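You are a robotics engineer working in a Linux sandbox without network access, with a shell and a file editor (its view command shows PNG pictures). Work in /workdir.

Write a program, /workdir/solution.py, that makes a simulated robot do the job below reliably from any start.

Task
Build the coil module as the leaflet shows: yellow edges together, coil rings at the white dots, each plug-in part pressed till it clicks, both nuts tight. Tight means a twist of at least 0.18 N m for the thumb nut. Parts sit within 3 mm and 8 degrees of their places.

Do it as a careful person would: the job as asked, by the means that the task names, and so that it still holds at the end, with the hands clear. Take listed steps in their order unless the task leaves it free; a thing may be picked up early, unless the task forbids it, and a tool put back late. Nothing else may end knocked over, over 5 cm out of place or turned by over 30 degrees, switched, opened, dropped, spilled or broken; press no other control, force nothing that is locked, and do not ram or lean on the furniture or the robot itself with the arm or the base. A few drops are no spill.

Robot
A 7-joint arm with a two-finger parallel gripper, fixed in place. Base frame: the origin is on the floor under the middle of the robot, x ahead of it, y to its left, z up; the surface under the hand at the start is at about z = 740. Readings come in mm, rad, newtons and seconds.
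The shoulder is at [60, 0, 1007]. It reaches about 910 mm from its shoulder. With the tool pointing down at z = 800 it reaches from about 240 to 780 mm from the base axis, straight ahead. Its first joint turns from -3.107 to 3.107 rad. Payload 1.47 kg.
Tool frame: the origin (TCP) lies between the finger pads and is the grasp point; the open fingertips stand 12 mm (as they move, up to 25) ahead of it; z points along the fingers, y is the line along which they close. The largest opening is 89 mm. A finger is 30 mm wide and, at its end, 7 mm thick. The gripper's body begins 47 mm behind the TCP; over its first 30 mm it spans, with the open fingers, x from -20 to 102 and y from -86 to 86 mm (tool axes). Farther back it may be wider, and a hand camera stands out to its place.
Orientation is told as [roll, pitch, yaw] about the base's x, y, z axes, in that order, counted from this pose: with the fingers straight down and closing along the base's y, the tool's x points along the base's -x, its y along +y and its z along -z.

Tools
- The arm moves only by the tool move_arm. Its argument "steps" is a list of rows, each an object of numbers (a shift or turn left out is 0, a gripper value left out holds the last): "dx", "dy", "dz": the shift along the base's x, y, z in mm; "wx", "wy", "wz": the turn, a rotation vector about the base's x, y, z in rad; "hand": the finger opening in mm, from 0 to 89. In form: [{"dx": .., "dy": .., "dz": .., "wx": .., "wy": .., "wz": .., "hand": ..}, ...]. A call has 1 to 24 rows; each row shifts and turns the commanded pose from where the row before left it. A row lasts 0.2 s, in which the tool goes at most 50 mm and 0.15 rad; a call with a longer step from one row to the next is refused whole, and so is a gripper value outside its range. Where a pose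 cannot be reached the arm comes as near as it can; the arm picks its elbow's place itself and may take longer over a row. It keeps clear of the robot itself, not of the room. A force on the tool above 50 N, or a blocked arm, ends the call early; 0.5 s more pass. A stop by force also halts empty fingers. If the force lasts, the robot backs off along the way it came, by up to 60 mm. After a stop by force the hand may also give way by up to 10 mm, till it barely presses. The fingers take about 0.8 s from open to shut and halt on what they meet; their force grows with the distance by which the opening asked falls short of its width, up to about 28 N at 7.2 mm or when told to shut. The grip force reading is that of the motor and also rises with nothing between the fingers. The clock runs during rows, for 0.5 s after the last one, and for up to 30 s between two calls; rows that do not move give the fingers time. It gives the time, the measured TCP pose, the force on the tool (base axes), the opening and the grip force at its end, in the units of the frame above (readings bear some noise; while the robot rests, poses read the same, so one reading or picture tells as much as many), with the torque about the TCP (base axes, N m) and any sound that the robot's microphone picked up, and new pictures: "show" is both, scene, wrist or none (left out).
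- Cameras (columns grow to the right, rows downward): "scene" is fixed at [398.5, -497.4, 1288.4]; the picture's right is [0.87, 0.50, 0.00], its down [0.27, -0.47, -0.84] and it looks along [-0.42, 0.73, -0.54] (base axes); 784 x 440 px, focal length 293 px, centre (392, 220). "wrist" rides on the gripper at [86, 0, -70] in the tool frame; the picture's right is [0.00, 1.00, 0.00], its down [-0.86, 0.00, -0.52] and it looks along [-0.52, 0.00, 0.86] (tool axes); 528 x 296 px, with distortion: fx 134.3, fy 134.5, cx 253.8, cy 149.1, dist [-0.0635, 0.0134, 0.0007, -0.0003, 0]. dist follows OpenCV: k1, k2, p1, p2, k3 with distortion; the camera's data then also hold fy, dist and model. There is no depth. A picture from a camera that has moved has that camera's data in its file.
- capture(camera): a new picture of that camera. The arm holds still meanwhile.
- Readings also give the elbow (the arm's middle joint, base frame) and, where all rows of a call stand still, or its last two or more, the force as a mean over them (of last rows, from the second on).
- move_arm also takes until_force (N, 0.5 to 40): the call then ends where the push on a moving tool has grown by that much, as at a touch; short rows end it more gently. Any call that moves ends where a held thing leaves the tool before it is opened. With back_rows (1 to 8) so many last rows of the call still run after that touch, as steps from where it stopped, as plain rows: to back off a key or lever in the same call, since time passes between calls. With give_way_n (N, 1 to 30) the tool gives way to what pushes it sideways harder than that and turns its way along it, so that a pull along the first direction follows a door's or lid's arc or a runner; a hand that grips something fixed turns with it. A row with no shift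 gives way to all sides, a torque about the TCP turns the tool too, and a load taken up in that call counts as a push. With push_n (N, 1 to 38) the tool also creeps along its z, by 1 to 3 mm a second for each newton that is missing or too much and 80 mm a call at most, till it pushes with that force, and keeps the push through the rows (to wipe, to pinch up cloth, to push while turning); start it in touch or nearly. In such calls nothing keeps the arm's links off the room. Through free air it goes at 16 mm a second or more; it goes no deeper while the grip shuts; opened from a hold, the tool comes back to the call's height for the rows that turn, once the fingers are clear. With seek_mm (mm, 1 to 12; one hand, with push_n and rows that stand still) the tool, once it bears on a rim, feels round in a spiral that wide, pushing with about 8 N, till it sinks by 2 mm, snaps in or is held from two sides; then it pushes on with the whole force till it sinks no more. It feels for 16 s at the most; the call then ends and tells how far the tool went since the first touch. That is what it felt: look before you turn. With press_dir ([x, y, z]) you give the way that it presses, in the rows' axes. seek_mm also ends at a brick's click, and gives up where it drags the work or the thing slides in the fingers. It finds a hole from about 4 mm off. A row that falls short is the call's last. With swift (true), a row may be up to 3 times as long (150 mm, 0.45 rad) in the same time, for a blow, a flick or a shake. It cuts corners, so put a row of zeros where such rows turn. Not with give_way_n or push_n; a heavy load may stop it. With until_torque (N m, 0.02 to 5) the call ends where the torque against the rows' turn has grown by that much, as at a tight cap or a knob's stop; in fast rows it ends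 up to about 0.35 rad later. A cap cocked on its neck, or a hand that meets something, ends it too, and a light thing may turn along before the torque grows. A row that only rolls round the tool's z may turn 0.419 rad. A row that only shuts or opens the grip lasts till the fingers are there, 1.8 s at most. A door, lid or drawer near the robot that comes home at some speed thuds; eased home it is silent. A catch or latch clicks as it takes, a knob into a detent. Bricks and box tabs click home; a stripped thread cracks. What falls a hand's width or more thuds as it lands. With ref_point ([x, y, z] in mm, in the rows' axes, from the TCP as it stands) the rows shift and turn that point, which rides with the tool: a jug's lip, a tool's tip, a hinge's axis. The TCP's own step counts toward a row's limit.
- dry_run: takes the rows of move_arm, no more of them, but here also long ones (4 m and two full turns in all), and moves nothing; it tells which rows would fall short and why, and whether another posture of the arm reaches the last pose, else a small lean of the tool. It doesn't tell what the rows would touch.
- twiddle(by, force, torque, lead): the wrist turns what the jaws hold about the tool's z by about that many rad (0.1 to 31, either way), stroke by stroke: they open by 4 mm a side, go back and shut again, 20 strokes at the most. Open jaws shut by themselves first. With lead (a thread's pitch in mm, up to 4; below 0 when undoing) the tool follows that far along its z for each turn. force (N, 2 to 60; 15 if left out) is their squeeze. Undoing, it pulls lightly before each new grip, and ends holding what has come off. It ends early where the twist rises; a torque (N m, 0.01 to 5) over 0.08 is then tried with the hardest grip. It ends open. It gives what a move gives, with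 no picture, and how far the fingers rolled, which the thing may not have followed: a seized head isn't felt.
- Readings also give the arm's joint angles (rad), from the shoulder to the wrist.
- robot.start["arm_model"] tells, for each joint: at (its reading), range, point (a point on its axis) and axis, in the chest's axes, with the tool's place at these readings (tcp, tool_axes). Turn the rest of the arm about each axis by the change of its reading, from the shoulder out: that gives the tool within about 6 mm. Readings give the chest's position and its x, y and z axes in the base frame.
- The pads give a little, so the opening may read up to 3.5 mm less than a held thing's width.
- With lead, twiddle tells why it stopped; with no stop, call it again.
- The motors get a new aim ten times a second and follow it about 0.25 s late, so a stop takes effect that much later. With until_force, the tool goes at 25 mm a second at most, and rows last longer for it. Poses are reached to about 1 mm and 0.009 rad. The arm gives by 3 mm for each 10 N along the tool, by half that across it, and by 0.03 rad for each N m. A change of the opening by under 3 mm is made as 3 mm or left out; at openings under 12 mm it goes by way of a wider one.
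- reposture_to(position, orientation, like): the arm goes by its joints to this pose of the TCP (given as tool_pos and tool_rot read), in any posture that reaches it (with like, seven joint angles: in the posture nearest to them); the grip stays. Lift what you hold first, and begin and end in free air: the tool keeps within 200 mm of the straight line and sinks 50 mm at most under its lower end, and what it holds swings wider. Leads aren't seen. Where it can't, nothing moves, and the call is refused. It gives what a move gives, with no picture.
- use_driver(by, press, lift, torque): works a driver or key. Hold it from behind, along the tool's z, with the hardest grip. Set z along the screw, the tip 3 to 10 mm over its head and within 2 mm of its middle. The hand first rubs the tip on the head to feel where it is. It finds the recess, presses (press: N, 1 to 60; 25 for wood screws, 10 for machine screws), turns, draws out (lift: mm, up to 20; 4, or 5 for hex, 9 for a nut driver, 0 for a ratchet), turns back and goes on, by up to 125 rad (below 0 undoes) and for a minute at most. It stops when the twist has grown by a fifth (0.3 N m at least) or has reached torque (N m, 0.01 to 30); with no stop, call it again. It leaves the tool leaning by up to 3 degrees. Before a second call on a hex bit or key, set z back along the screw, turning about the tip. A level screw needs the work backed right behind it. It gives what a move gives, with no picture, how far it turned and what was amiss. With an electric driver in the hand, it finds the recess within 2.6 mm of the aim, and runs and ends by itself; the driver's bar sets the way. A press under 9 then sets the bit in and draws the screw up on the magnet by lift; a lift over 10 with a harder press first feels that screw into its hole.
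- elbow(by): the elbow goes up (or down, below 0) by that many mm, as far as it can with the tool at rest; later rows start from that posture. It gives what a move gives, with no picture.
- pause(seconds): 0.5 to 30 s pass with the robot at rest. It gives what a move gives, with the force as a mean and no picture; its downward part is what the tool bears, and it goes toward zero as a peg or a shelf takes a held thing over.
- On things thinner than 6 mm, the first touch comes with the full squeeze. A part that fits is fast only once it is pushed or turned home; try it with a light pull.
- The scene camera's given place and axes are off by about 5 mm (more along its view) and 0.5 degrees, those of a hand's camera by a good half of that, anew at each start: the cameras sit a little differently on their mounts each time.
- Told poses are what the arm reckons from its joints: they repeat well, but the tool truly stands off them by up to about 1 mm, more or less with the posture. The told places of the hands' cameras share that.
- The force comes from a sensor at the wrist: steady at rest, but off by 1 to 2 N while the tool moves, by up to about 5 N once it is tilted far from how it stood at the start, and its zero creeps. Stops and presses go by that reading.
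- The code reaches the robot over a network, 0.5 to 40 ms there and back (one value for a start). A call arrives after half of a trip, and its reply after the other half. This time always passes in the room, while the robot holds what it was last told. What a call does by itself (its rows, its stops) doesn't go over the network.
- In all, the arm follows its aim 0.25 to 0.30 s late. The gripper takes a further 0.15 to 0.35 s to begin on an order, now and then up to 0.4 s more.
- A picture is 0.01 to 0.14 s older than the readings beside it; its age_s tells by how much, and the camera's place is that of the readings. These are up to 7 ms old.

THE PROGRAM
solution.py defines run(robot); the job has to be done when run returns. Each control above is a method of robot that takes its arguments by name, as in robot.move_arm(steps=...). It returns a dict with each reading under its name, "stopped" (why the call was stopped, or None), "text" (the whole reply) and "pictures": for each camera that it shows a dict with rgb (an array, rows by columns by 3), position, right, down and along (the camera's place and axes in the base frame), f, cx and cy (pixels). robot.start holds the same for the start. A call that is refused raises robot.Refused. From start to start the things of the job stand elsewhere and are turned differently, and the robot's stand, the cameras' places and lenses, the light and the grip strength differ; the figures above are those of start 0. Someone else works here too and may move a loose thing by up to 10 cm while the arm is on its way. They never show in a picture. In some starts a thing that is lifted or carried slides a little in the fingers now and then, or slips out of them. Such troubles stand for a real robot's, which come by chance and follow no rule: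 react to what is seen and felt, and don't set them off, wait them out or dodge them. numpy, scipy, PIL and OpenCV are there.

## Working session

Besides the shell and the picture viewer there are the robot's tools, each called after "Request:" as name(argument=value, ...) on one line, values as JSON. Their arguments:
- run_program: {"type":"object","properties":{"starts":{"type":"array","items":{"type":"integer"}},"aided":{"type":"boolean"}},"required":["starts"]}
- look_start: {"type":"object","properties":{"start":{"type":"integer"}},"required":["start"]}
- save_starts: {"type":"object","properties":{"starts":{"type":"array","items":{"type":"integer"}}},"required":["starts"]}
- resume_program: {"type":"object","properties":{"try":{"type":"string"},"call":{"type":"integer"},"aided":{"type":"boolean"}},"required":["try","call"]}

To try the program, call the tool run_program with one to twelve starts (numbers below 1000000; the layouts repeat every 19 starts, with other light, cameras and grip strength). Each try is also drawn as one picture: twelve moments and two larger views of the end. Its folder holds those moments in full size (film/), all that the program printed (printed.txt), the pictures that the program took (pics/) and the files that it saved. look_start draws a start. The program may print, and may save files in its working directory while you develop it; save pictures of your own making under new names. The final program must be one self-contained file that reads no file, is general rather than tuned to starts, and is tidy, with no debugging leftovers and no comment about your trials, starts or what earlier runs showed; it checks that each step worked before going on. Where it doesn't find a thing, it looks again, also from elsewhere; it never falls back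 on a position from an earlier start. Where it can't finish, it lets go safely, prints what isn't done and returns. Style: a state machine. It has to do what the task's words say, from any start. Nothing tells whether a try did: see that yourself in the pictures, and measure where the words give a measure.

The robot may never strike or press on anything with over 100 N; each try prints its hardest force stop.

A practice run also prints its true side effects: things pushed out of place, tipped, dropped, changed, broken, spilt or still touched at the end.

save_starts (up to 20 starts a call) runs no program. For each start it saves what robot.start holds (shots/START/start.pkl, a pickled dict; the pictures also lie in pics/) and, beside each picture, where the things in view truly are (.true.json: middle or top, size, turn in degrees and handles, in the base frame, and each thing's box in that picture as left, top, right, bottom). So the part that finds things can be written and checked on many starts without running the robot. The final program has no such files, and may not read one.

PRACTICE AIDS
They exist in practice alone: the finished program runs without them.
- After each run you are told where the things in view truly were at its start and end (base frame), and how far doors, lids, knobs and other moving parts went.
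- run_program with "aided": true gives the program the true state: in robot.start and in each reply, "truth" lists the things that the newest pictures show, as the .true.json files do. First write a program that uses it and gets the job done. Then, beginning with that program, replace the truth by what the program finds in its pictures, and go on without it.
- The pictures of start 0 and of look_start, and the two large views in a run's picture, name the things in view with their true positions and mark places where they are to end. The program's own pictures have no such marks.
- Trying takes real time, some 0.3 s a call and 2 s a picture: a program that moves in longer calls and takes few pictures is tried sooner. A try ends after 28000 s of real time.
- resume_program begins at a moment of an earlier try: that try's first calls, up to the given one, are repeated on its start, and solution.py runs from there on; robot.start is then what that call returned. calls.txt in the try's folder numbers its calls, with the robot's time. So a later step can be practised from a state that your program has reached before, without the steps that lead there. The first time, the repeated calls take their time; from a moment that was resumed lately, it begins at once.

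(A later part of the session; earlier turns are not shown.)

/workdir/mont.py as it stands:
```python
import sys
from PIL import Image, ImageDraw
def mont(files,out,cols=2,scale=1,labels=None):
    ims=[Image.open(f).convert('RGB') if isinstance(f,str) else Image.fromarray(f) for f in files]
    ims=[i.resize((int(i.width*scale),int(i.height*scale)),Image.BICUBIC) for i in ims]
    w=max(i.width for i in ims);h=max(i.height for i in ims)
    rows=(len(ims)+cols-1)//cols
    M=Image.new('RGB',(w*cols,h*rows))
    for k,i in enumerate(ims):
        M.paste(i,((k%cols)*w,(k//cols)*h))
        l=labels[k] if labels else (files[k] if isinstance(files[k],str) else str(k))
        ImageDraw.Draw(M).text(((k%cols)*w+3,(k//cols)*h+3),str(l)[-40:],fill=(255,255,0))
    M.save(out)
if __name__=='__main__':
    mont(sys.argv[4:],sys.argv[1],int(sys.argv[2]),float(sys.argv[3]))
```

View /workdir/v/a.png

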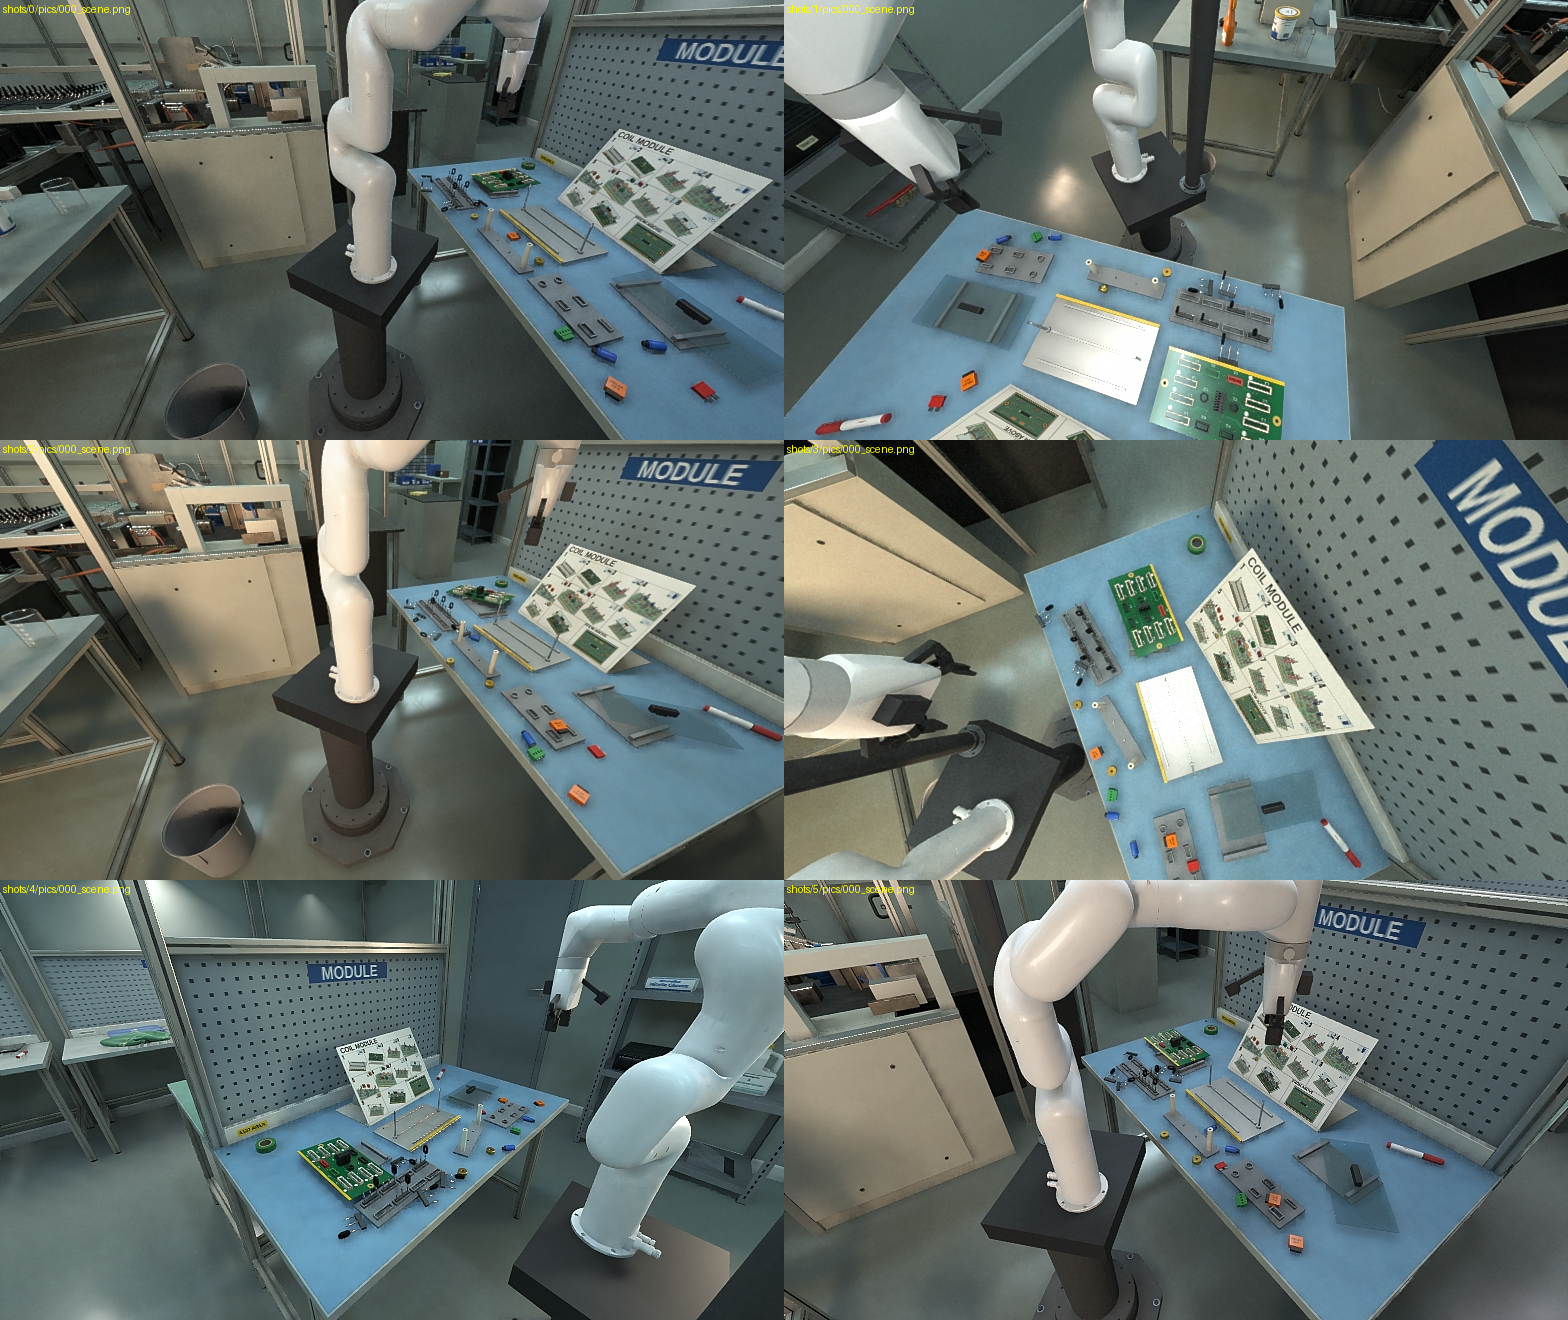

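View /workdir/v/b.png

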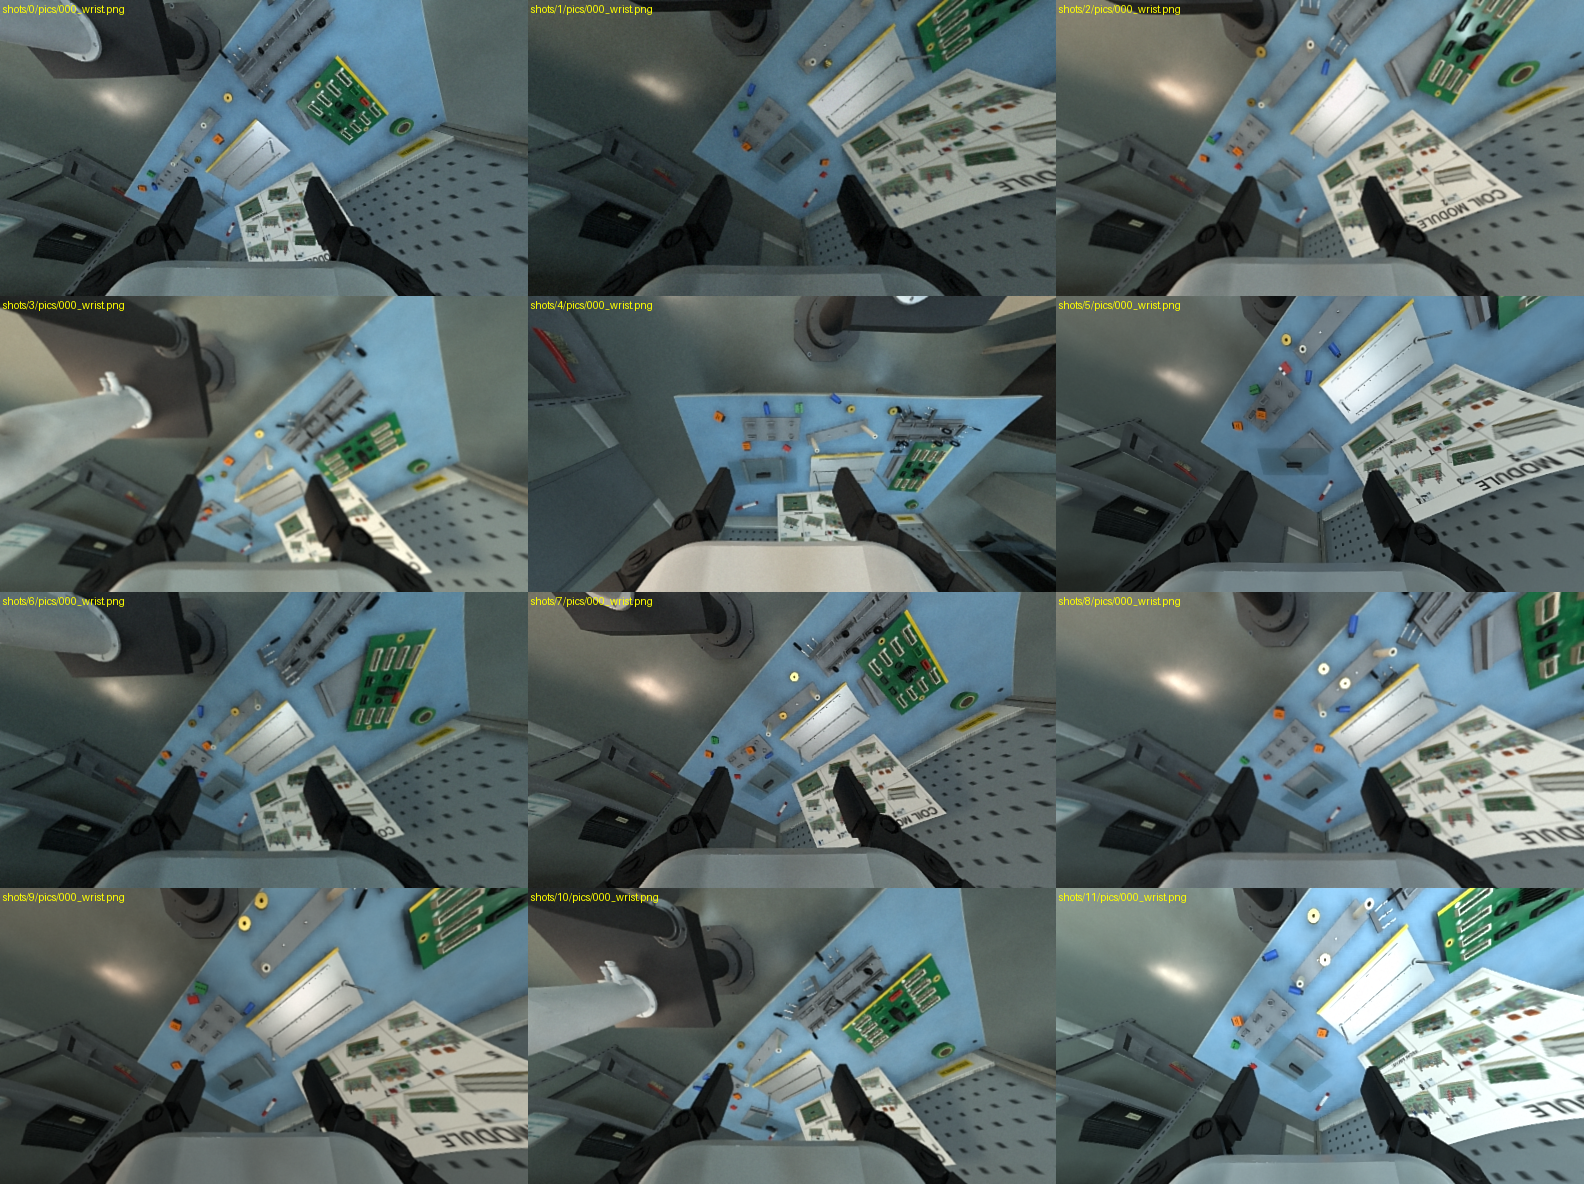

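```bash
cd /workdir; python3 - <<'E'
import pickle,numpy as np
d=pickle.load(open('shots/0/start.pkl','rb'))
p=d['pictures']['scene']
def ray(u,v): 
    r=p['along']+p['right']*(u-p['cx'])/p['f']+p['down']*(v-p['cy'])/p['f'];return r
def hit(u,v,z):
    r=ray(u,v);return p['position']+r*(z-p['position'][2])/r[2]
for z in (740,750,760,770):
  a=hit(661,274,z);b=hit(558,202,z);print(a,b,np.linalg.norm(a-b))
for z in (950,980,1000,1020):
  a=hit(771,177,z);b=hit(615,128,z);print(a,b,np.linalg.norm(a-b))
E
python3 - <<'E'
import json
for s in range(19):
    t=json.load(open(f'/workdir/shots/{s}/pics/000_scene.true.json'))['things']
    t2=json.load(open(f'/workdir/shots/{s}/pics/000_wrist.true.json'))['things']
    print(s)
    seen=set()
    for x in t+t2:
        k=(x['name'],tuple(x['centre']))
        if k in seen: continue
        seen.add(k)
        if s<4 or x['name'] in('circuit board','guard cover','spacer sleeve'): print('   ',x['name'],x['centre'],x['size'],x['yaw'],x['tilt'],x['foot_top_z'],{a:b for a,b in x.items() if a not in ('name','centre','size','yaw','tilt','foot_top_z','box')})
E
```

```text
[737.26596945 367.71398636 740.        ] [464.61191054 667.02128769 740.        ] 404.8766435165539
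[731.08861771 351.93874955 750.        ] [463.40636878 645.78822263 750.        ] 397.4937725552747
[724.91126597 336.16351275 760.        ] [462.20082701 624.55515757 760.        ] 390.11090159399544
[718.73391423 320.38827594 770.        ] [460.99528524 603.32209252 770.        ] 382.72803063271624
[938.78572759 668.09989939 950.        ] [ 594.01085172 1032.9378177   950.        ] 501.9725307909155
[890.88805671 564.77544022 980.        ] [576.67832941 897.26957145 980.        ] 457.47141990519617
[ 858.95627612  495.89246745 1000.        ] [ 565.12331453  806.82407395 1000.        ] 427.8040126480497
[ 827.02449553  427.00949467 1020.        ] [ 553.56829965  716.37857645 1020.        ] 398.1366053909033
0
    module chassis [455.0, 424.0, 796.0] [290.0, 174.0, 113.0] -43.0 0 [740.0, 853.0] {}
    circuit board [259.0, 731.0, 773.0] [270.0, 150.0, 34.0] -123.0 6 [740.0, 807.0] {}
    spacer sleeve [283.0, 321.0, 788.0] [15.0, 14.0, 76.0] -44.0 0 [750.0, 826.0] {}
    spacer sleeve [412.0, 196.0, 788.0] [15.0, 14.0, 76.0] -44.0 0 [750.0, 826.0] {}
    guard cover [758.0, 196.0, 772.0] [274.0, 130.0, 26.0] 135.0 0 [759.0, 785.0] {}
    plug-in coil [-46.0, 587.0, 747.0] [46.0, 17.0, 67.0] 23.0 84 [736.0, 759.0] {}
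    plug-in coil [-10.0, 512.0, 747.0] [46.0, 17.0, 67.0] -159.0 84 [736.0, 759.0] {}
    plug-in coil [105.0, 485.0, 783.0] [46.0, 17.0, 67.0] -47.0 0 [750.0, 817.0] {}
    plug-in coil [118.0, 404.0, 751.0] [46.0, 17.0, 67.0] -46.0 96 [739.0, 763.0] {}
    plug-in coil [55.0, 608.0, 783.0] [46.0, 17.0, 67.0] -47.0 0 [750.0, 817.0] {}
    plug-in coil [97.0, 563.0, 783.0] [46.0, 17.0, 67.0] -47.0 0 [750.0, 817.0] {}
    plug-in coil [140.0, 518.0, 783.0] [46.0, 17.0, 67.0] -47.0 0 [750.0, 817.0] {}
    plug-in coil [208.0, 477.0, 754.0] [46.0, 17.0, 67.0] -39.0 71 [736.0, 773.0] {}
    capacitor [684.0, 81.0, 749.0] [18.0, 18.0, 39.0] -162.0 90 [740.0, 758.0] {}
    capacitor [595.0, 7.0, 749.0] [18.0, 18.0, 39.0] 176.0 90 [740.0, 758.0] {}
    relay [365.0, 333.0, 746.0] [29.0, 13.0, 34.0] -49.0 90 [740.0, 753.0] {}
1
    module chassis [371.0, 488.0, 796.0] [290.0, 174.0, 113.0] -45.0 0 [740.0, 853.0] {}
    circuit board [166.0, 732.0, 776.0] [270.0, 150.0, 34.0] -45.0 0 [759.0, 793.0] {}
    spacer sleeve [172.0, 443.0, 788.0] [15.0, 14.0, 76.0] -45.0 0 [750.0, 826.0] {}
    spacer sleeve [300.0, 317.0, 788.0] [15.0, 14.0, 76.0] -45.0 0 [750.0, 826.0] {}
    guard cover [608.0, 265.0, 772.0] [274.0, 130.0, 26.0] -43.0 0 [759.0, 785.0] {}
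    plug-in coil [-91.0, 610.0, 747.0] [46.0, 17.0, 67.0] 146.0 83 [734.0, 760.0] {}
    plug-in coil [20.0, 594.0, 783.0] [46.0, 17.0, 67.0] -45.0 0 [750.0, 817.0] {}
    plug-in coil [-9.0, 526.0, 747.0] [46.0, 17.0, 67.0] -48.0 84 [736.0, 759.0] {}
    plug-in coil [64.0, 492.0, 753.0] [46.0, 17.0, 67.0] 51.0 83 [736.0, 770.0] {}
    plug-in coil [10.0, 672.0, 783.0] [46.0, 17.0, 67.0] -45.0 0 [750.0, 817.0] {}
    plug-in coil [85.0, 660.0, 752.0] [46.0, 17.0, 67.0] -43.0 75 [736.0, 769.0] {}
    plug-in coil [98.0, 584.0, 783.0] [46.0, 17.0, 67.0] -45.0 0 [750.0, 817.0] {}
    plug-in coil [142.0, 540.0, 783.0] [46.0, 17.0, 67.0] -45.0 0 [750.0, 817.0] {}
    capacitor [509.0, 78.0, 749.0] [18.0, 18.0, 39.0] 175.0 90 [740.0, 758.0] {}
    capacitor [373.0, 150.0, 749.0] [18.0, 18.0, 39.0] -27.0 90 [740.0, 758.0] {}
    relay [648.0, 419.0, 746.0] [29.0, 13.0, 34.0] -180.0 90 [740.0, 753.0] {}
2
    module chassis [448.0, 444.0, 796.0] [290.0, 174.0, 113.0] -41.0 0 [740.0, 853.0] {}
    circuit board [244.0, 767.0, 774.0] [270.0, 150.0, 34.0] 163.0 6 [740.0, 809.0] {}
    spacer sleeve [262.0, 353.0, 788.0] [15.0, 14.0, 76.0] -45.0 0 [750.0, 826.0] {}
    spacer sleeve [389.0, 226.0, 788.0] [15.0, 14.0, 76.0] -45.0 0 [750.0, 826.0] {}
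    guard cover [802.0, 230.0, 770.0] [274.0, 130.0, 26.0] 12.0 7 [740.0, 799.0] {}
    plug-in coil [-4.0, 548.0, 747.0] [46.0, 17.0, 67.0] -169.0 84 [736.0, 759.0] {}
    plug-in coil [91.0, 523.0, 783.0] [46.0, 17.0, 67.0] -45.0 0 [750.0, 817.0] {}
    plug-in coil [61.0, 450.0, 747.0] [46.0, 17.0, 67.0] -29.0 84 [736.0, 759.0] {}
    plug-in coil [155.0, 355.0, 747.0] [46.0, 17.0, 67.0] -96.0 84 [736.0, 759.0] {}
    plug-in coil [81.0, 601.0, 783.0] [46.0, 17.0, 67.0] -45.0 0 [750.0, 817.0] {}
    plug-in coil [125.0, 557.0, 783.0] [46.0, 17.0, 67.0] -45.0 0 [750.0, 817.0] {}
    plug-in coil [168.0, 513.0, 783.0] [46.0, 17.0, 67.0] -45.0 0 [750.0, 817.0] {}
    plug-in coil [247.0, 428.0, 753.0] [46.0, 17.0, 67.0] -123.0 74 [736.0, 770.0] {}
    capacitor [511.0, 18.0, 749.0] [18.0, 18.0, 39.0] 127.0 90 [740.0, 758.0] {}
    capacitor [303.0, 396.0, 749.0] [18.0, 18.0, 39.0] 165.0 90 [740.0, 758.0] {}
    relay [574.0, 78.0, 756.0] [29.0, 13.0, 34.0] -144.0 90 [750.0, 763.0] {}
3
    module chassis [436.0, 444.0, 796.0] [290.0, 174.0, 113.0] -50.0 0 [740.0, 853.0] {}
    circuit board [213.0, 719.0, 776.0] [270.0, 150.0, 34.0] 134.0 0 [759.0, 793.0] {}
    spacer sleeve [213.0, 408.0, 788.0] [15.0, 14.0, 76.0] -35.0 0 [750.0, 826.0] {}
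    spacer sleeve [361.0, 305.0, 788.0] [15.0, 14.0, 76.0] -35.0 0 [750.0, 826.0] {}
    guard cover [751.0, 333.0, 765.0] [274.0, 130.0, 26.0] -147.0 6 [740.0, 791.0] {}
    plug-in coil [-65.0, 590.0, 747.0] [46.0, 17.0, 67.0] 147.0 84 [736.0, 759.0] {}
    plug-in coil [57.0, 561.0, 783.0] [46.0, 17.0, 67.0] -37.0 0 [750.0, 817.0] {}
    plug-in coil [106.0, 523.0, 783.0] [46.0, 17.0, 67.0] -37.0 0 [750.0, 817.0] {}
    plug-in coil [101.0, 462.0, 748.0] [46.0, 17.0, 67.0] -6.0 99 [729.0, 767.0] {}
    plug-in coil [37.0, 636.0, 783.0] [46.0, 17.0, 67.0] -37.0 0 [750.0, 817.0] {}
    plug-in coil [86.0, 599.0, 783.0] [46.0, 17.0, 67.0] -37.0 0 [750.0, 817.0] {}
    plug-in coil [135.0, 561.0, 783.0] [46.0, 17.0, 67.0] -37.0 0 [750.0, 817.0] {}
    plug-in coil [185.0, 523.0, 783.0] [46.0, 17.0, 67.0] -37.0 0 [750.0, 817.0] {}
    capacitor [450.0, 92.0, 749.0] [18.0, 18.0, 39.0] -142.0 90 [737.0, 761.0] {}
    capacitor [359.0, 145.0, 749.0] [18.0, 18.0, 39.0] -166.0 90 [740.0, 758.0] {}
    relay [252.0, 278.0, 746.0] [29.0, 13.0, 34.0] -40.0 90 [740.0, 753.0] {}
4
    circuit board [642.0, 284.0, 772.0] [270.0, 150.0, 34.0] 179.0 6 [747.0, 797.0] {}
    spacer sleeve [444.0, -23.0, 788.0] [15.0, 14.0, 76.0] -73.0 0 [750.0, 826.0] {}
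    spacer sleeve [496.0, -196.0, 788.0] [15.0, 14.0, 76.0] -73.0 0 [750.0, 826.0] {}
    guard cover [647.0, -383.0, 772.0] [274.0, 130.0, 26.0] -86.0 0 [759.0, 785.0] {}
5
    circuit board [156.0, 733.0, 776.0] [270.0, 150.0, 34.0] -47.0 0 [759.0, 793.0] {}
    spacer sleeve [226.0, 318.0, 788.0] [15.0, 14.0, 76.0] -45.0 0 [750.0, 826.0] {}
    spacer sleeve [354.0, 191.0, 788.0] [15.0, 14.0, 76.0] -45.0 0 [750.0, 826.0] {}
    guard cover [723.0, 144.0, 772.0] [274.0, 130.0, 26.0] 90.0 0 [759.0, 785.0] {}
6
    circuit board [195.0, 794.0, 776.0] [270.0, 150.0, 34.0] -174.0 0 [759.0, 793.0] {}
    spacer sleeve [235.0, 424.0, 788.0] [15.0, 14.0, 76.0] -47.0 0 [750.0, 826.0] {}
    spacer sleeve [357.0, 291.0, 788.0] [15.0, 14.0, 76.0] -47.0 0 [750.0, 826.0] {}
    guard cover [645.0, 256.0, 772.0] [274.0, 130.0, 26.0] -44.0 0 [759.0, 785.0] {}
7
    circuit board [265.0, 794.0, 772.0] [270.0, 150.0, 34.0] -127.0 5 [746.0, 797.0] {}
    spacer sleeve [331.0, 517.0, 788.0] [15.0, 14.0, 76.0] -50.0 0 [750.0, 826.0] {}
    spacer sleeve [445.0, 378.0, 788.0] [15.0, 14.0, 76.0] -50.0 0 [750.0, 826.0] {}
    guard cover [732.0, 359.0, 772.0] [274.0, 130.0, 26.0] -43.0 0 [759.0, 785.0] {}
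8
    circuit board [235.0, 800.0, 775.0] [270.0, 150.0, 34.0] -129.0 10 [740.0, 811.0] {}
    spacer sleeve [297.0, 389.0, 788.0] [15.0, 14.0, 76.0] -45.0 0 [750.0, 826.0] {}
    spacer sleeve [424.0, 262.0, 788.0] [15.0, 14.0, 76.0] -45.0 0 [750.0, 826.0] {}
    guard cover [772.0, 242.0, 772.0] [274.0, 130.0, 26.0] -41.0 0 [759.0, 785.0] {}
9
    circuit board [211.0, 776.0, 776.0] [270.0, 150.0, 34.0] -45.0 0 [759.0, 793.0] {}
    spacer sleeve [235.0, 468.0, 788.0] [15.0, 14.0, 76.0] -45.0 0 [750.0, 826.0] {}
    spacer sleeve [361.0, 340.0, 788.0] [15.0, 14.0, 76.0] -45.0 0 [750.0, 826.0] {}
    guard cover [746.0, 250.0, 772.0] [274.0, 130.0, 26.0] 127.0 0 [759.0, 785.0] {}
10
    circuit board [99.0, 761.0, 776.0] [270.0, 150.0, 34.0] -39.0 0 [759.0, 793.0] {}
    spacer sleeve [190.0, 426.0, 788.0] [15.0, 14.0, 76.0] -37.0 0 [750.0, 826.0] {}
    spacer sleeve [334.0, 319.0, 788.0] [15.0, 14.0, 76.0] -37.0 0 [750.0, 826.0] {}
    guard cover [748.0, 380.0, 771.0] [274.0, 130.0, 26.0] 51.0 1 [757.0, 785.0] {}
11
    circuit board [206.0, 648.0, 776.0] [270.0, 150.0, 34.0] -52.0 0 [759.0, 793.0] {}
    spacer sleeve [237.0, 323.0, 788.0] [15.0, 14.0, 76.0] -43.0 0 [750.0, 826.0] {}
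    spacer sleeve [369.0, 201.0, 788.0] [15.0, 14.0, 76.0] -43.0 0 [750.0, 826.0] {}
    guard cover [670.0, 173.0, 767.0] [274.0, 130.0, 26.0] 44.0 6 [747.0, 787.0] {}
12
    circuit board [238.0, 767.0, 776.0] [270.0, 150.0, 34.0] -30.0 0 [759.0, 793.0] {}
    spacer sleeve [270.0, 387.0, 788.0] [15.0, 14.0, 76.0] -51.0 0 [750.0, 826.0] {}
    spacer sleeve [383.0, 247.0, 788.0] [15.0, 14.0, 76.0] -51.0 0 [750.0, 826.0] {}
    guard cover [756.0, 147.0, 771.0] [274.0, 130.0, 26.0] 118.0 7 [740.0, 802.0] {}
13
    circuit board [255.0, 731.0, 776.0] [270.0, 150.0, 34.0] -41.0 0 [759.0, 793.0] {}
    spacer sleeve [282.0, 427.0, 788.0] [15.0, 14.0, 76.0] -29.0 0 [750.0, 826.0] {}
    spacer sleeve [440.0, 341.0, 788.0] [15.0, 14.0, 76.0] -29.0 0 [750.0, 826.0] {}
    guard cover [784.0, 301.0, 771.0] [274.0, 130.0, 26.0] 125.0 15 [740.0, 803.0] {}
14
    circuit board [291.0, 687.0, 773.0] [270.0, 150.0, 34.0] 24.0 6 [745.0, 801.0] {}
    spacer sleeve [340.0, 303.0, 788.0] [15.0, 14.0, 76.0] -43.0 0 [750.0, 826.0] {}
    spacer sleeve [471.0, 179.0, 788.0] [15.0, 14.0, 76.0] -43.0 0 [750.0, 826.0] {}
    guard cover [853.0, 145.0, 771.0] [274.0, 130.0, 26.0] 133.0 7 [740.0, 801.0] {}
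15
    circuit board [143.0, 800.0, 770.0] [270.0, 150.0, 34.0] 36.0 6 [740.0, 800.0] {}
    spacer sleeve [115.0, 428.0, 788.0] [15.0, 14.0, 76.0] -45.0 0 [750.0, 826.0] {}
    spacer sleeve [241.0, 300.0, 788.0] [15.0, 14.0, 76.0] -45.0 0 [750.0, 826.0] {}
    guard cover [587.0, 271.0, 772.0] [274.0, 130.0, 26.0] -47.0 0 [759.0, 785.0] {}
16
    circuit board [254.0, 805.0, 776.0] [270.0, 150.0, 34.0] -147.0 0 [759.0, 793.0] {}
    spacer sleeve [226.0, 458.0, 788.0] [15.0, 14.0, 76.0] -24.0 0 [750.0, 826.0] {}
    spacer sleeve [390.0, 384.0, 788.0] [15.0, 14.0, 76.0] -24.0 0 [750.0, 826.0] {}
    guard cover [682.0, 286.0, 772.0] [274.0, 130.0, 26.0] -45.0 0 [759.0, 785.0] {}
17
    circuit board [274.0, 750.0, 776.0] [270.0, 150.0, 34.0] 159.0 0 [759.0, 793.0] {}
    spacer sleeve [297.0, 318.0, 788.0] [15.0, 14.0, 76.0] -45.0 0 [750.0, 826.0] {}
    spacer sleeve [424.0, 191.0, 788.0] [15.0, 14.0, 76.0] -45.0 0 [750.0, 826.0] {}
    guard cover [732.0, 130.0, 772.0] [274.0, 130.0, 26.0] -43.0 0 [759.0, 785.0] {}
18
    circuit board [216.0, 732.0, 776.0] [270.0, 150.0, 34.0] -44.0 0 [759.0, 793.0] {}
    spacer sleeve [210.0, 422.0, 788.0] [15.0, 14.0, 76.0] -45.0 0 [750.0, 826.0] {}
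    spacer sleeve [337.0, 294.0, 788.0] [15.0, 14.0, 76.0] -45.0 0 [750.0, 826.0] {}
    guard cover [668.0, 246.0, 772.0] [274.0, 130.0, 26.0] -41.0 0 [759.0, 785.0] {}
```

```bash
mkdir -p /workdir/dev && cd /workdir && cat > dev/explib.py <<'E'
import numpy as np, pickle, math, json
from scipy.spatial.transform import Rotation as Rot
R0=np.diag([-1.,1.,-1.])
CAM_T=np.array([86.,0,-70])
CAM_R=np.array([[0,1,0],[-0.856,0,-0.517],[-0.517,0,0.856]]).T
def Rz(a): return Rot.from_euler('z',a).as_matrix()
def Ry(a): return Rot.from_euler('y',a).as_matrix()
def Rx(a): return Rot.from_euler('x',a).as_matrix()
def toolR(rpy): return Rot.from_euler('xyz',rpy).as_matrix()@R0
def rpy(R): return Rot.from_matrix(R@R0.T).as_euler('xyz')
class Arm:
    def __init__(s,robot):
        s.r=robot; s.last=robot.start; s.shots=[]
    @property
    def p(s): return np.array(s.last['tool_pos'])
    @property
    def R(s): return toolR(s.last['tool_rot'])
    def rows(s,p,R,p0=None,Ra=None,step=45,astep=0.14):
        p0=s.p if p0 is None else p0; Ra=s.R if Ra is None else Ra
        d=np.array(p)-p0; w=Rot.from_matrix(R@Ra.T).as_rotvec()
        n=max(1,int(math.ceil(max(np.linalg.norm(d)/step,np.linalg.norm(w)/astep))))
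        return [dict(dx=d[0]/n,dy=d[1]/n,dz=d[2]/n,wx=w[0]/n,wy=w[1]/n,wz=w[2]/n) for _ in range(n)]
    def go(s,p,R=None,hand=None,step=45,**k):
        R=s.R if R is None else R
        rows=s.rows(p,R,step=step)
        if hand is not None: rows[0]['hand']=hand
        for i in range(0,len(rows),24):
            s.last=s.r.move_arm(steps=rows[i:i+24],**k)
            if s.last['stopped']: print('STOP',s.last['text']); break
        e=s.p-np.array(p)
        if np.linalg.norm(e)>3 and 'until_force' not in k: print('short',e,s.last['text'])
        return s.last
    def snap(s,name,cam='wrist'):
        r=s.r.capture(camera=cam); pic=dict(r['pictures'][cam]); pic['name']=name
        pic['tool_pos']=s.p; pic['tool_R']=s.R; pic['truth']=r.get('truth'); pic['gap']=s.last['finger_gap']
        s.shots.append(pic); return pic
    def save(s,fn='shots.pkl'): pickle.dump(s.shots,open(fn,'wb'))
    def view(s,target,dist,heading,elev,name):
        """camera looks at target from dist; heading = horizontal look direction; elev= angle below horizon"""
        al=np.array([math.cos(heading)*math.cos(elev),math.sin(heading)*math.cos(elev),-math.sin(elev)])
        ri=np.array([-math.sin(heading),math.cos(heading),0]); dn=np.cross(al,ri)
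        R=np.array([ri,dn,al]).T@CAM_R.T
        R=Rot.from_matrix(R).as_matrix()
        c=np.array(target)-al*dist
        s.go(c-R@CAM_T,R); return s.snap(name)
E
cat dev/explib.py > solution.py; cat >> solution.py <<'E'
def run(robot):
    a=Arm(robot)
    print(robot.start.keys())
    print(json.dumps(robot.start.get('truth'),default=str)[:6000])
    BL=np.array([463,646,750.]);BR=np.array([731,352,750.]);TL=np.array([553,716,1020.]);TR=np.array([827,427,1020.])
    h=math.radians(43)
    a.go([330,330,1050],toolR([0,0,h]))
    print(a.last['text'])
    a.view((BL+BR+TL+TR)/4,300,h,math.radians(35),'leaf')
    a.view((BL+BR+TL+TR)/4,220,h,math.radians(35),'leaf')
    a.go([330,330,1050],toolR([0,0,h]))
    a.snap('s','scene')
    a.save()
E
```

```text
(no output)
```

Request:
run_program(starts=[0], aided=true)

```text
start 0: the program ran to its end; ended at 8 s after 7 calls; force stops 0; side effects: none; picture: runs/003_start0/film.png
truly, at the start (base frame, mm): module chassis middle [455.0, 424.0, 796.0], turned -43.0 degrees; circuit board middle [259.0, 731.0, 773.0], turned -123.0 degrees; spacer sleeve middle [283.0, 321.0, 788.0], turned -44.0 degrees; spacer sleeve middle [412.0, 196.0, 788.0], turned -44.0 degrees; guard cover middle [758.0, 196.0, 772.0], turned 135.0 degrees; plug-in coil middle [-46.0, 587.0, 747.0], turned 23.0 degrees; plug-in coil middle [-10.0, 512.0, 747.0], turned -159.0 degrees; plug-in coil middle [105.0, 485.0, 783.0], turned -47.0 degrees; plug-in coil middle [118.0, 404.0, 751.0], turned -46.0 degrees; plug-in coil middle [55.0, 608.0, 783.0], turned -47.0 degrees; plug-in coil middle [97.0, 563.0, 783.0], turned -47.0 degrees; plug-in coil middle [140.0, 518.0, 783.0], turned -47.0 degrees; plug-in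 coil middle [208.0, 477.0, 754.0], turned -39.0 degrees; capacitor middle [684.0, 81.0, 749.0], turned -162.0 degrees; capacitor middle [595.0, 7.0, 749.0], turned 176.0 degrees; relay middle [365.0, 333.0, 746.0], turned -49.0 degrees
truly, at the end (base frame, mm): module chassis middle [455.0, 424.0, 796.0], turned -43.0 degrees; circuit board middle [259.0, 731.0, 773.0], turned -123.0 degrees; spacer sleeve middle [283.0, 321.0, 788.0], turned -44.0 degrees; spacer sleeve middle [412.0, 196.0, 788.0], turned -44.0 degrees; guard cover middle [758.0, 196.0, 772.0], turned 135.0 degrees; plug-in coil middle [-46.0, 587.0, 747.0], turned 23.0 degrees; plug-in coil middle [-10.0, 512.0, 747.0], turned -159.0 degrees; plug-in coil middle [105.0, 485.0, 783.0], turned -47.0 degrees; plug-in coil middle [118.0, 404.0, 751.0], turned -46.0 degrees; plug-in coil middle [55.0, 608.0, 783.0], turned -47.0 degrees; plug-in coil middle [97.0, 563.0, 783.0], turned -47.0 degrees; plug-in coil middle [140.0, 518.0, 783.0], turned -47.0 degrees; plug-in coil middle [208.0, 477.0, 754.0], turned -39.0 degrees; capacitor middle [684.0, 81.0, 749.0], turned -162.0 degrees; capacitor middle [595.0, 7.0, 749.0], turned 176.0 degrees; relay middle [365.0, 333.0, 746.0], turned -49.0 degrees
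.0], "yaw": 23.0, "tilt": 84, "foot_top_z": [736.0, 759.0]}, {"name": "plug-in coil", "centre": [-10.0, 512.0, 747.0], "size": [46.0, 17.0, 67.0], "yaw": -159.0, "tilt": 84, "foot_top_z": [736.0, 759.0]}, {"name": "plug-in coil", "centre": [105.0, 485.0, 783.0], "size": [46.0, 17.0, 67.0], "yaw": -47.0, "tilt": 0, "foot_top_z": [750.0, 817.0]}, {"name": "plug-in coil", "centre": [118.0, 404.0, 751.0], "size": [46.0, 17.0, 67.0], "yaw": -46.0, "tilt": 96, "foot_top_z": [739.0, 763.0]}, {"name": "plug-in coil", "centre": [55.0, 608.0, 783.0], "size": [46.0, 17.0, 67.0], "yaw": -47.0, "tilt": 0, "foot_top_z": [750.0, 817.0]}, {"name": "plug-in coil", "centre": [97.0, 563.0, 783.0], "size": [46.0, 17.0, 67.0], "yaw": -47.0, "tilt": 0, "foot_top_z": [750.0, 817.0]}, {"name": "plug-in coil", "centre": [140.0, 518.0, 783.0], "size": [46.0, 17.0, 67.0], "yaw": -47.0, "tilt": 0, "foot_top_z": [750.0, 817.0]}, {"name": "plug-in coil", "centre": [208.0, 477.0, 754.0], "size": [46.0, 17.0, 67.0], "yaw": -39.0, "tilt": 71, "foot_top_z": [736.0, 773.0]}, {"name": "capacitor", "centre": [684.0, 81.0, 749.0], "size": [18.0, 18.0, 39.0], "yaw": -162.0, "tilt": 90, "foot_top_z": [740.0, 758.0]}, {"name": "capacitor", "centre": [595.0, 7.0, 749.0], "size": [18.0, 18.0, 39.0], "yaw": 176.0, "tilt": 90, "foot_top_z": [740.0, 758.0]}, {"name": "relay", "centre": [365.0, 333.0, 746.0], "size": [29.0, 13.0, 34.0], "yaw": -49.0, "tilt": 90, "foot_top_z": [740.0, 753.0]}]
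time: 1.8
tool_pos: [330.1, 329.3, 1049.7]
tool_rot: [0.005, 0.002, 0.754]
contact_force: [-0.1, -0.1, 0.3]
moment: [0.0, -0.03, 0.0]
finger_gap: 88.9
finger_force: 0.0
joint angles: [1.049, -0.183, -0.152, 1.997, -0.024, 1.326, -2.991]
elbow: [65.8, -6.0, 1304.9]
joints allow a turn about the tool's z of: [6.109, 0.0]
chest position: [-0.1, 0.1, 1006.9]
chest axes: [[1.0, 0.0, 0.0], [0.0, 1.0, 0.0], [0.0, 0.0, 1.0]]
short [-11.43317819  -9.99813054  11.12629001] time: 6.1
tool_pos: [578.5, 475.3, 993.1]
tool_rot: [0.003, -0.419, 0.751]
contact_force: [-0.2, 0.4, -0.2]
moment: [-0.02, -0.01, 0.0]
finger_gap: 88.9
finger_force: 0.1
joint angles: [3.06, -1.129, -1.581, 1.356, -1.353, 1.292, -2.581]
elbow: [329.0, 31.0, 1131.9]
out of reach, approached as far as the arm can: row 2 (row 2: joint 1 at its end (1 is at the shoulder); short by 19.0 mm and 0.0 rad)
joints allow a turn about the tool's z of: [5.585, -0.349]
chest position: [-0.1, 0.1, 1006.9]
chest axes: [[1.0, 0.0, 0.0], [0.0, 1.0, 0.0], [0.0, 0.0, 1.0]]
```

```bash
cd /workdir; ls -R runs/003_start0; cat runs/003_start0/calls.txt; python3 - <<'E'
import pickle,numpy as np
from mont import mont
s=pickle.load(open('runs/003_start0/shots.pkl','rb'))
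mont([x['rgb'][::-1,::-1] for x in s[:2]],'v/a.png',1,3)
E
```

```text
runs/003_start0:
calls.txt
film
film.png
pics
printed.txt
shots.pkl
solution.py

runs/003_start0/film:
00_0s.png
01_0s.png
02_5s.png
03_5s.png
04_5s.png
05_5s.png
06_8s.png
07_8s.png
08_8s.png
09_8s.png
10_8s.png
11_8s.png

runs/003_start0/pics:
000_scene.json
000_scene.png
000_wrist.json
000_wrist.png
004_wrist.json
004_wrist.png
006_wrist.json
006_wrist.png
008_scene.json
008_scene.png
1 1.8 s move_arm
2 5.2 s move_arm
3 5.2 s capture
4 6.1 s move_arm
5 6.2 s capture
6 8.1 s move_arm
7 8.1 s capture
```

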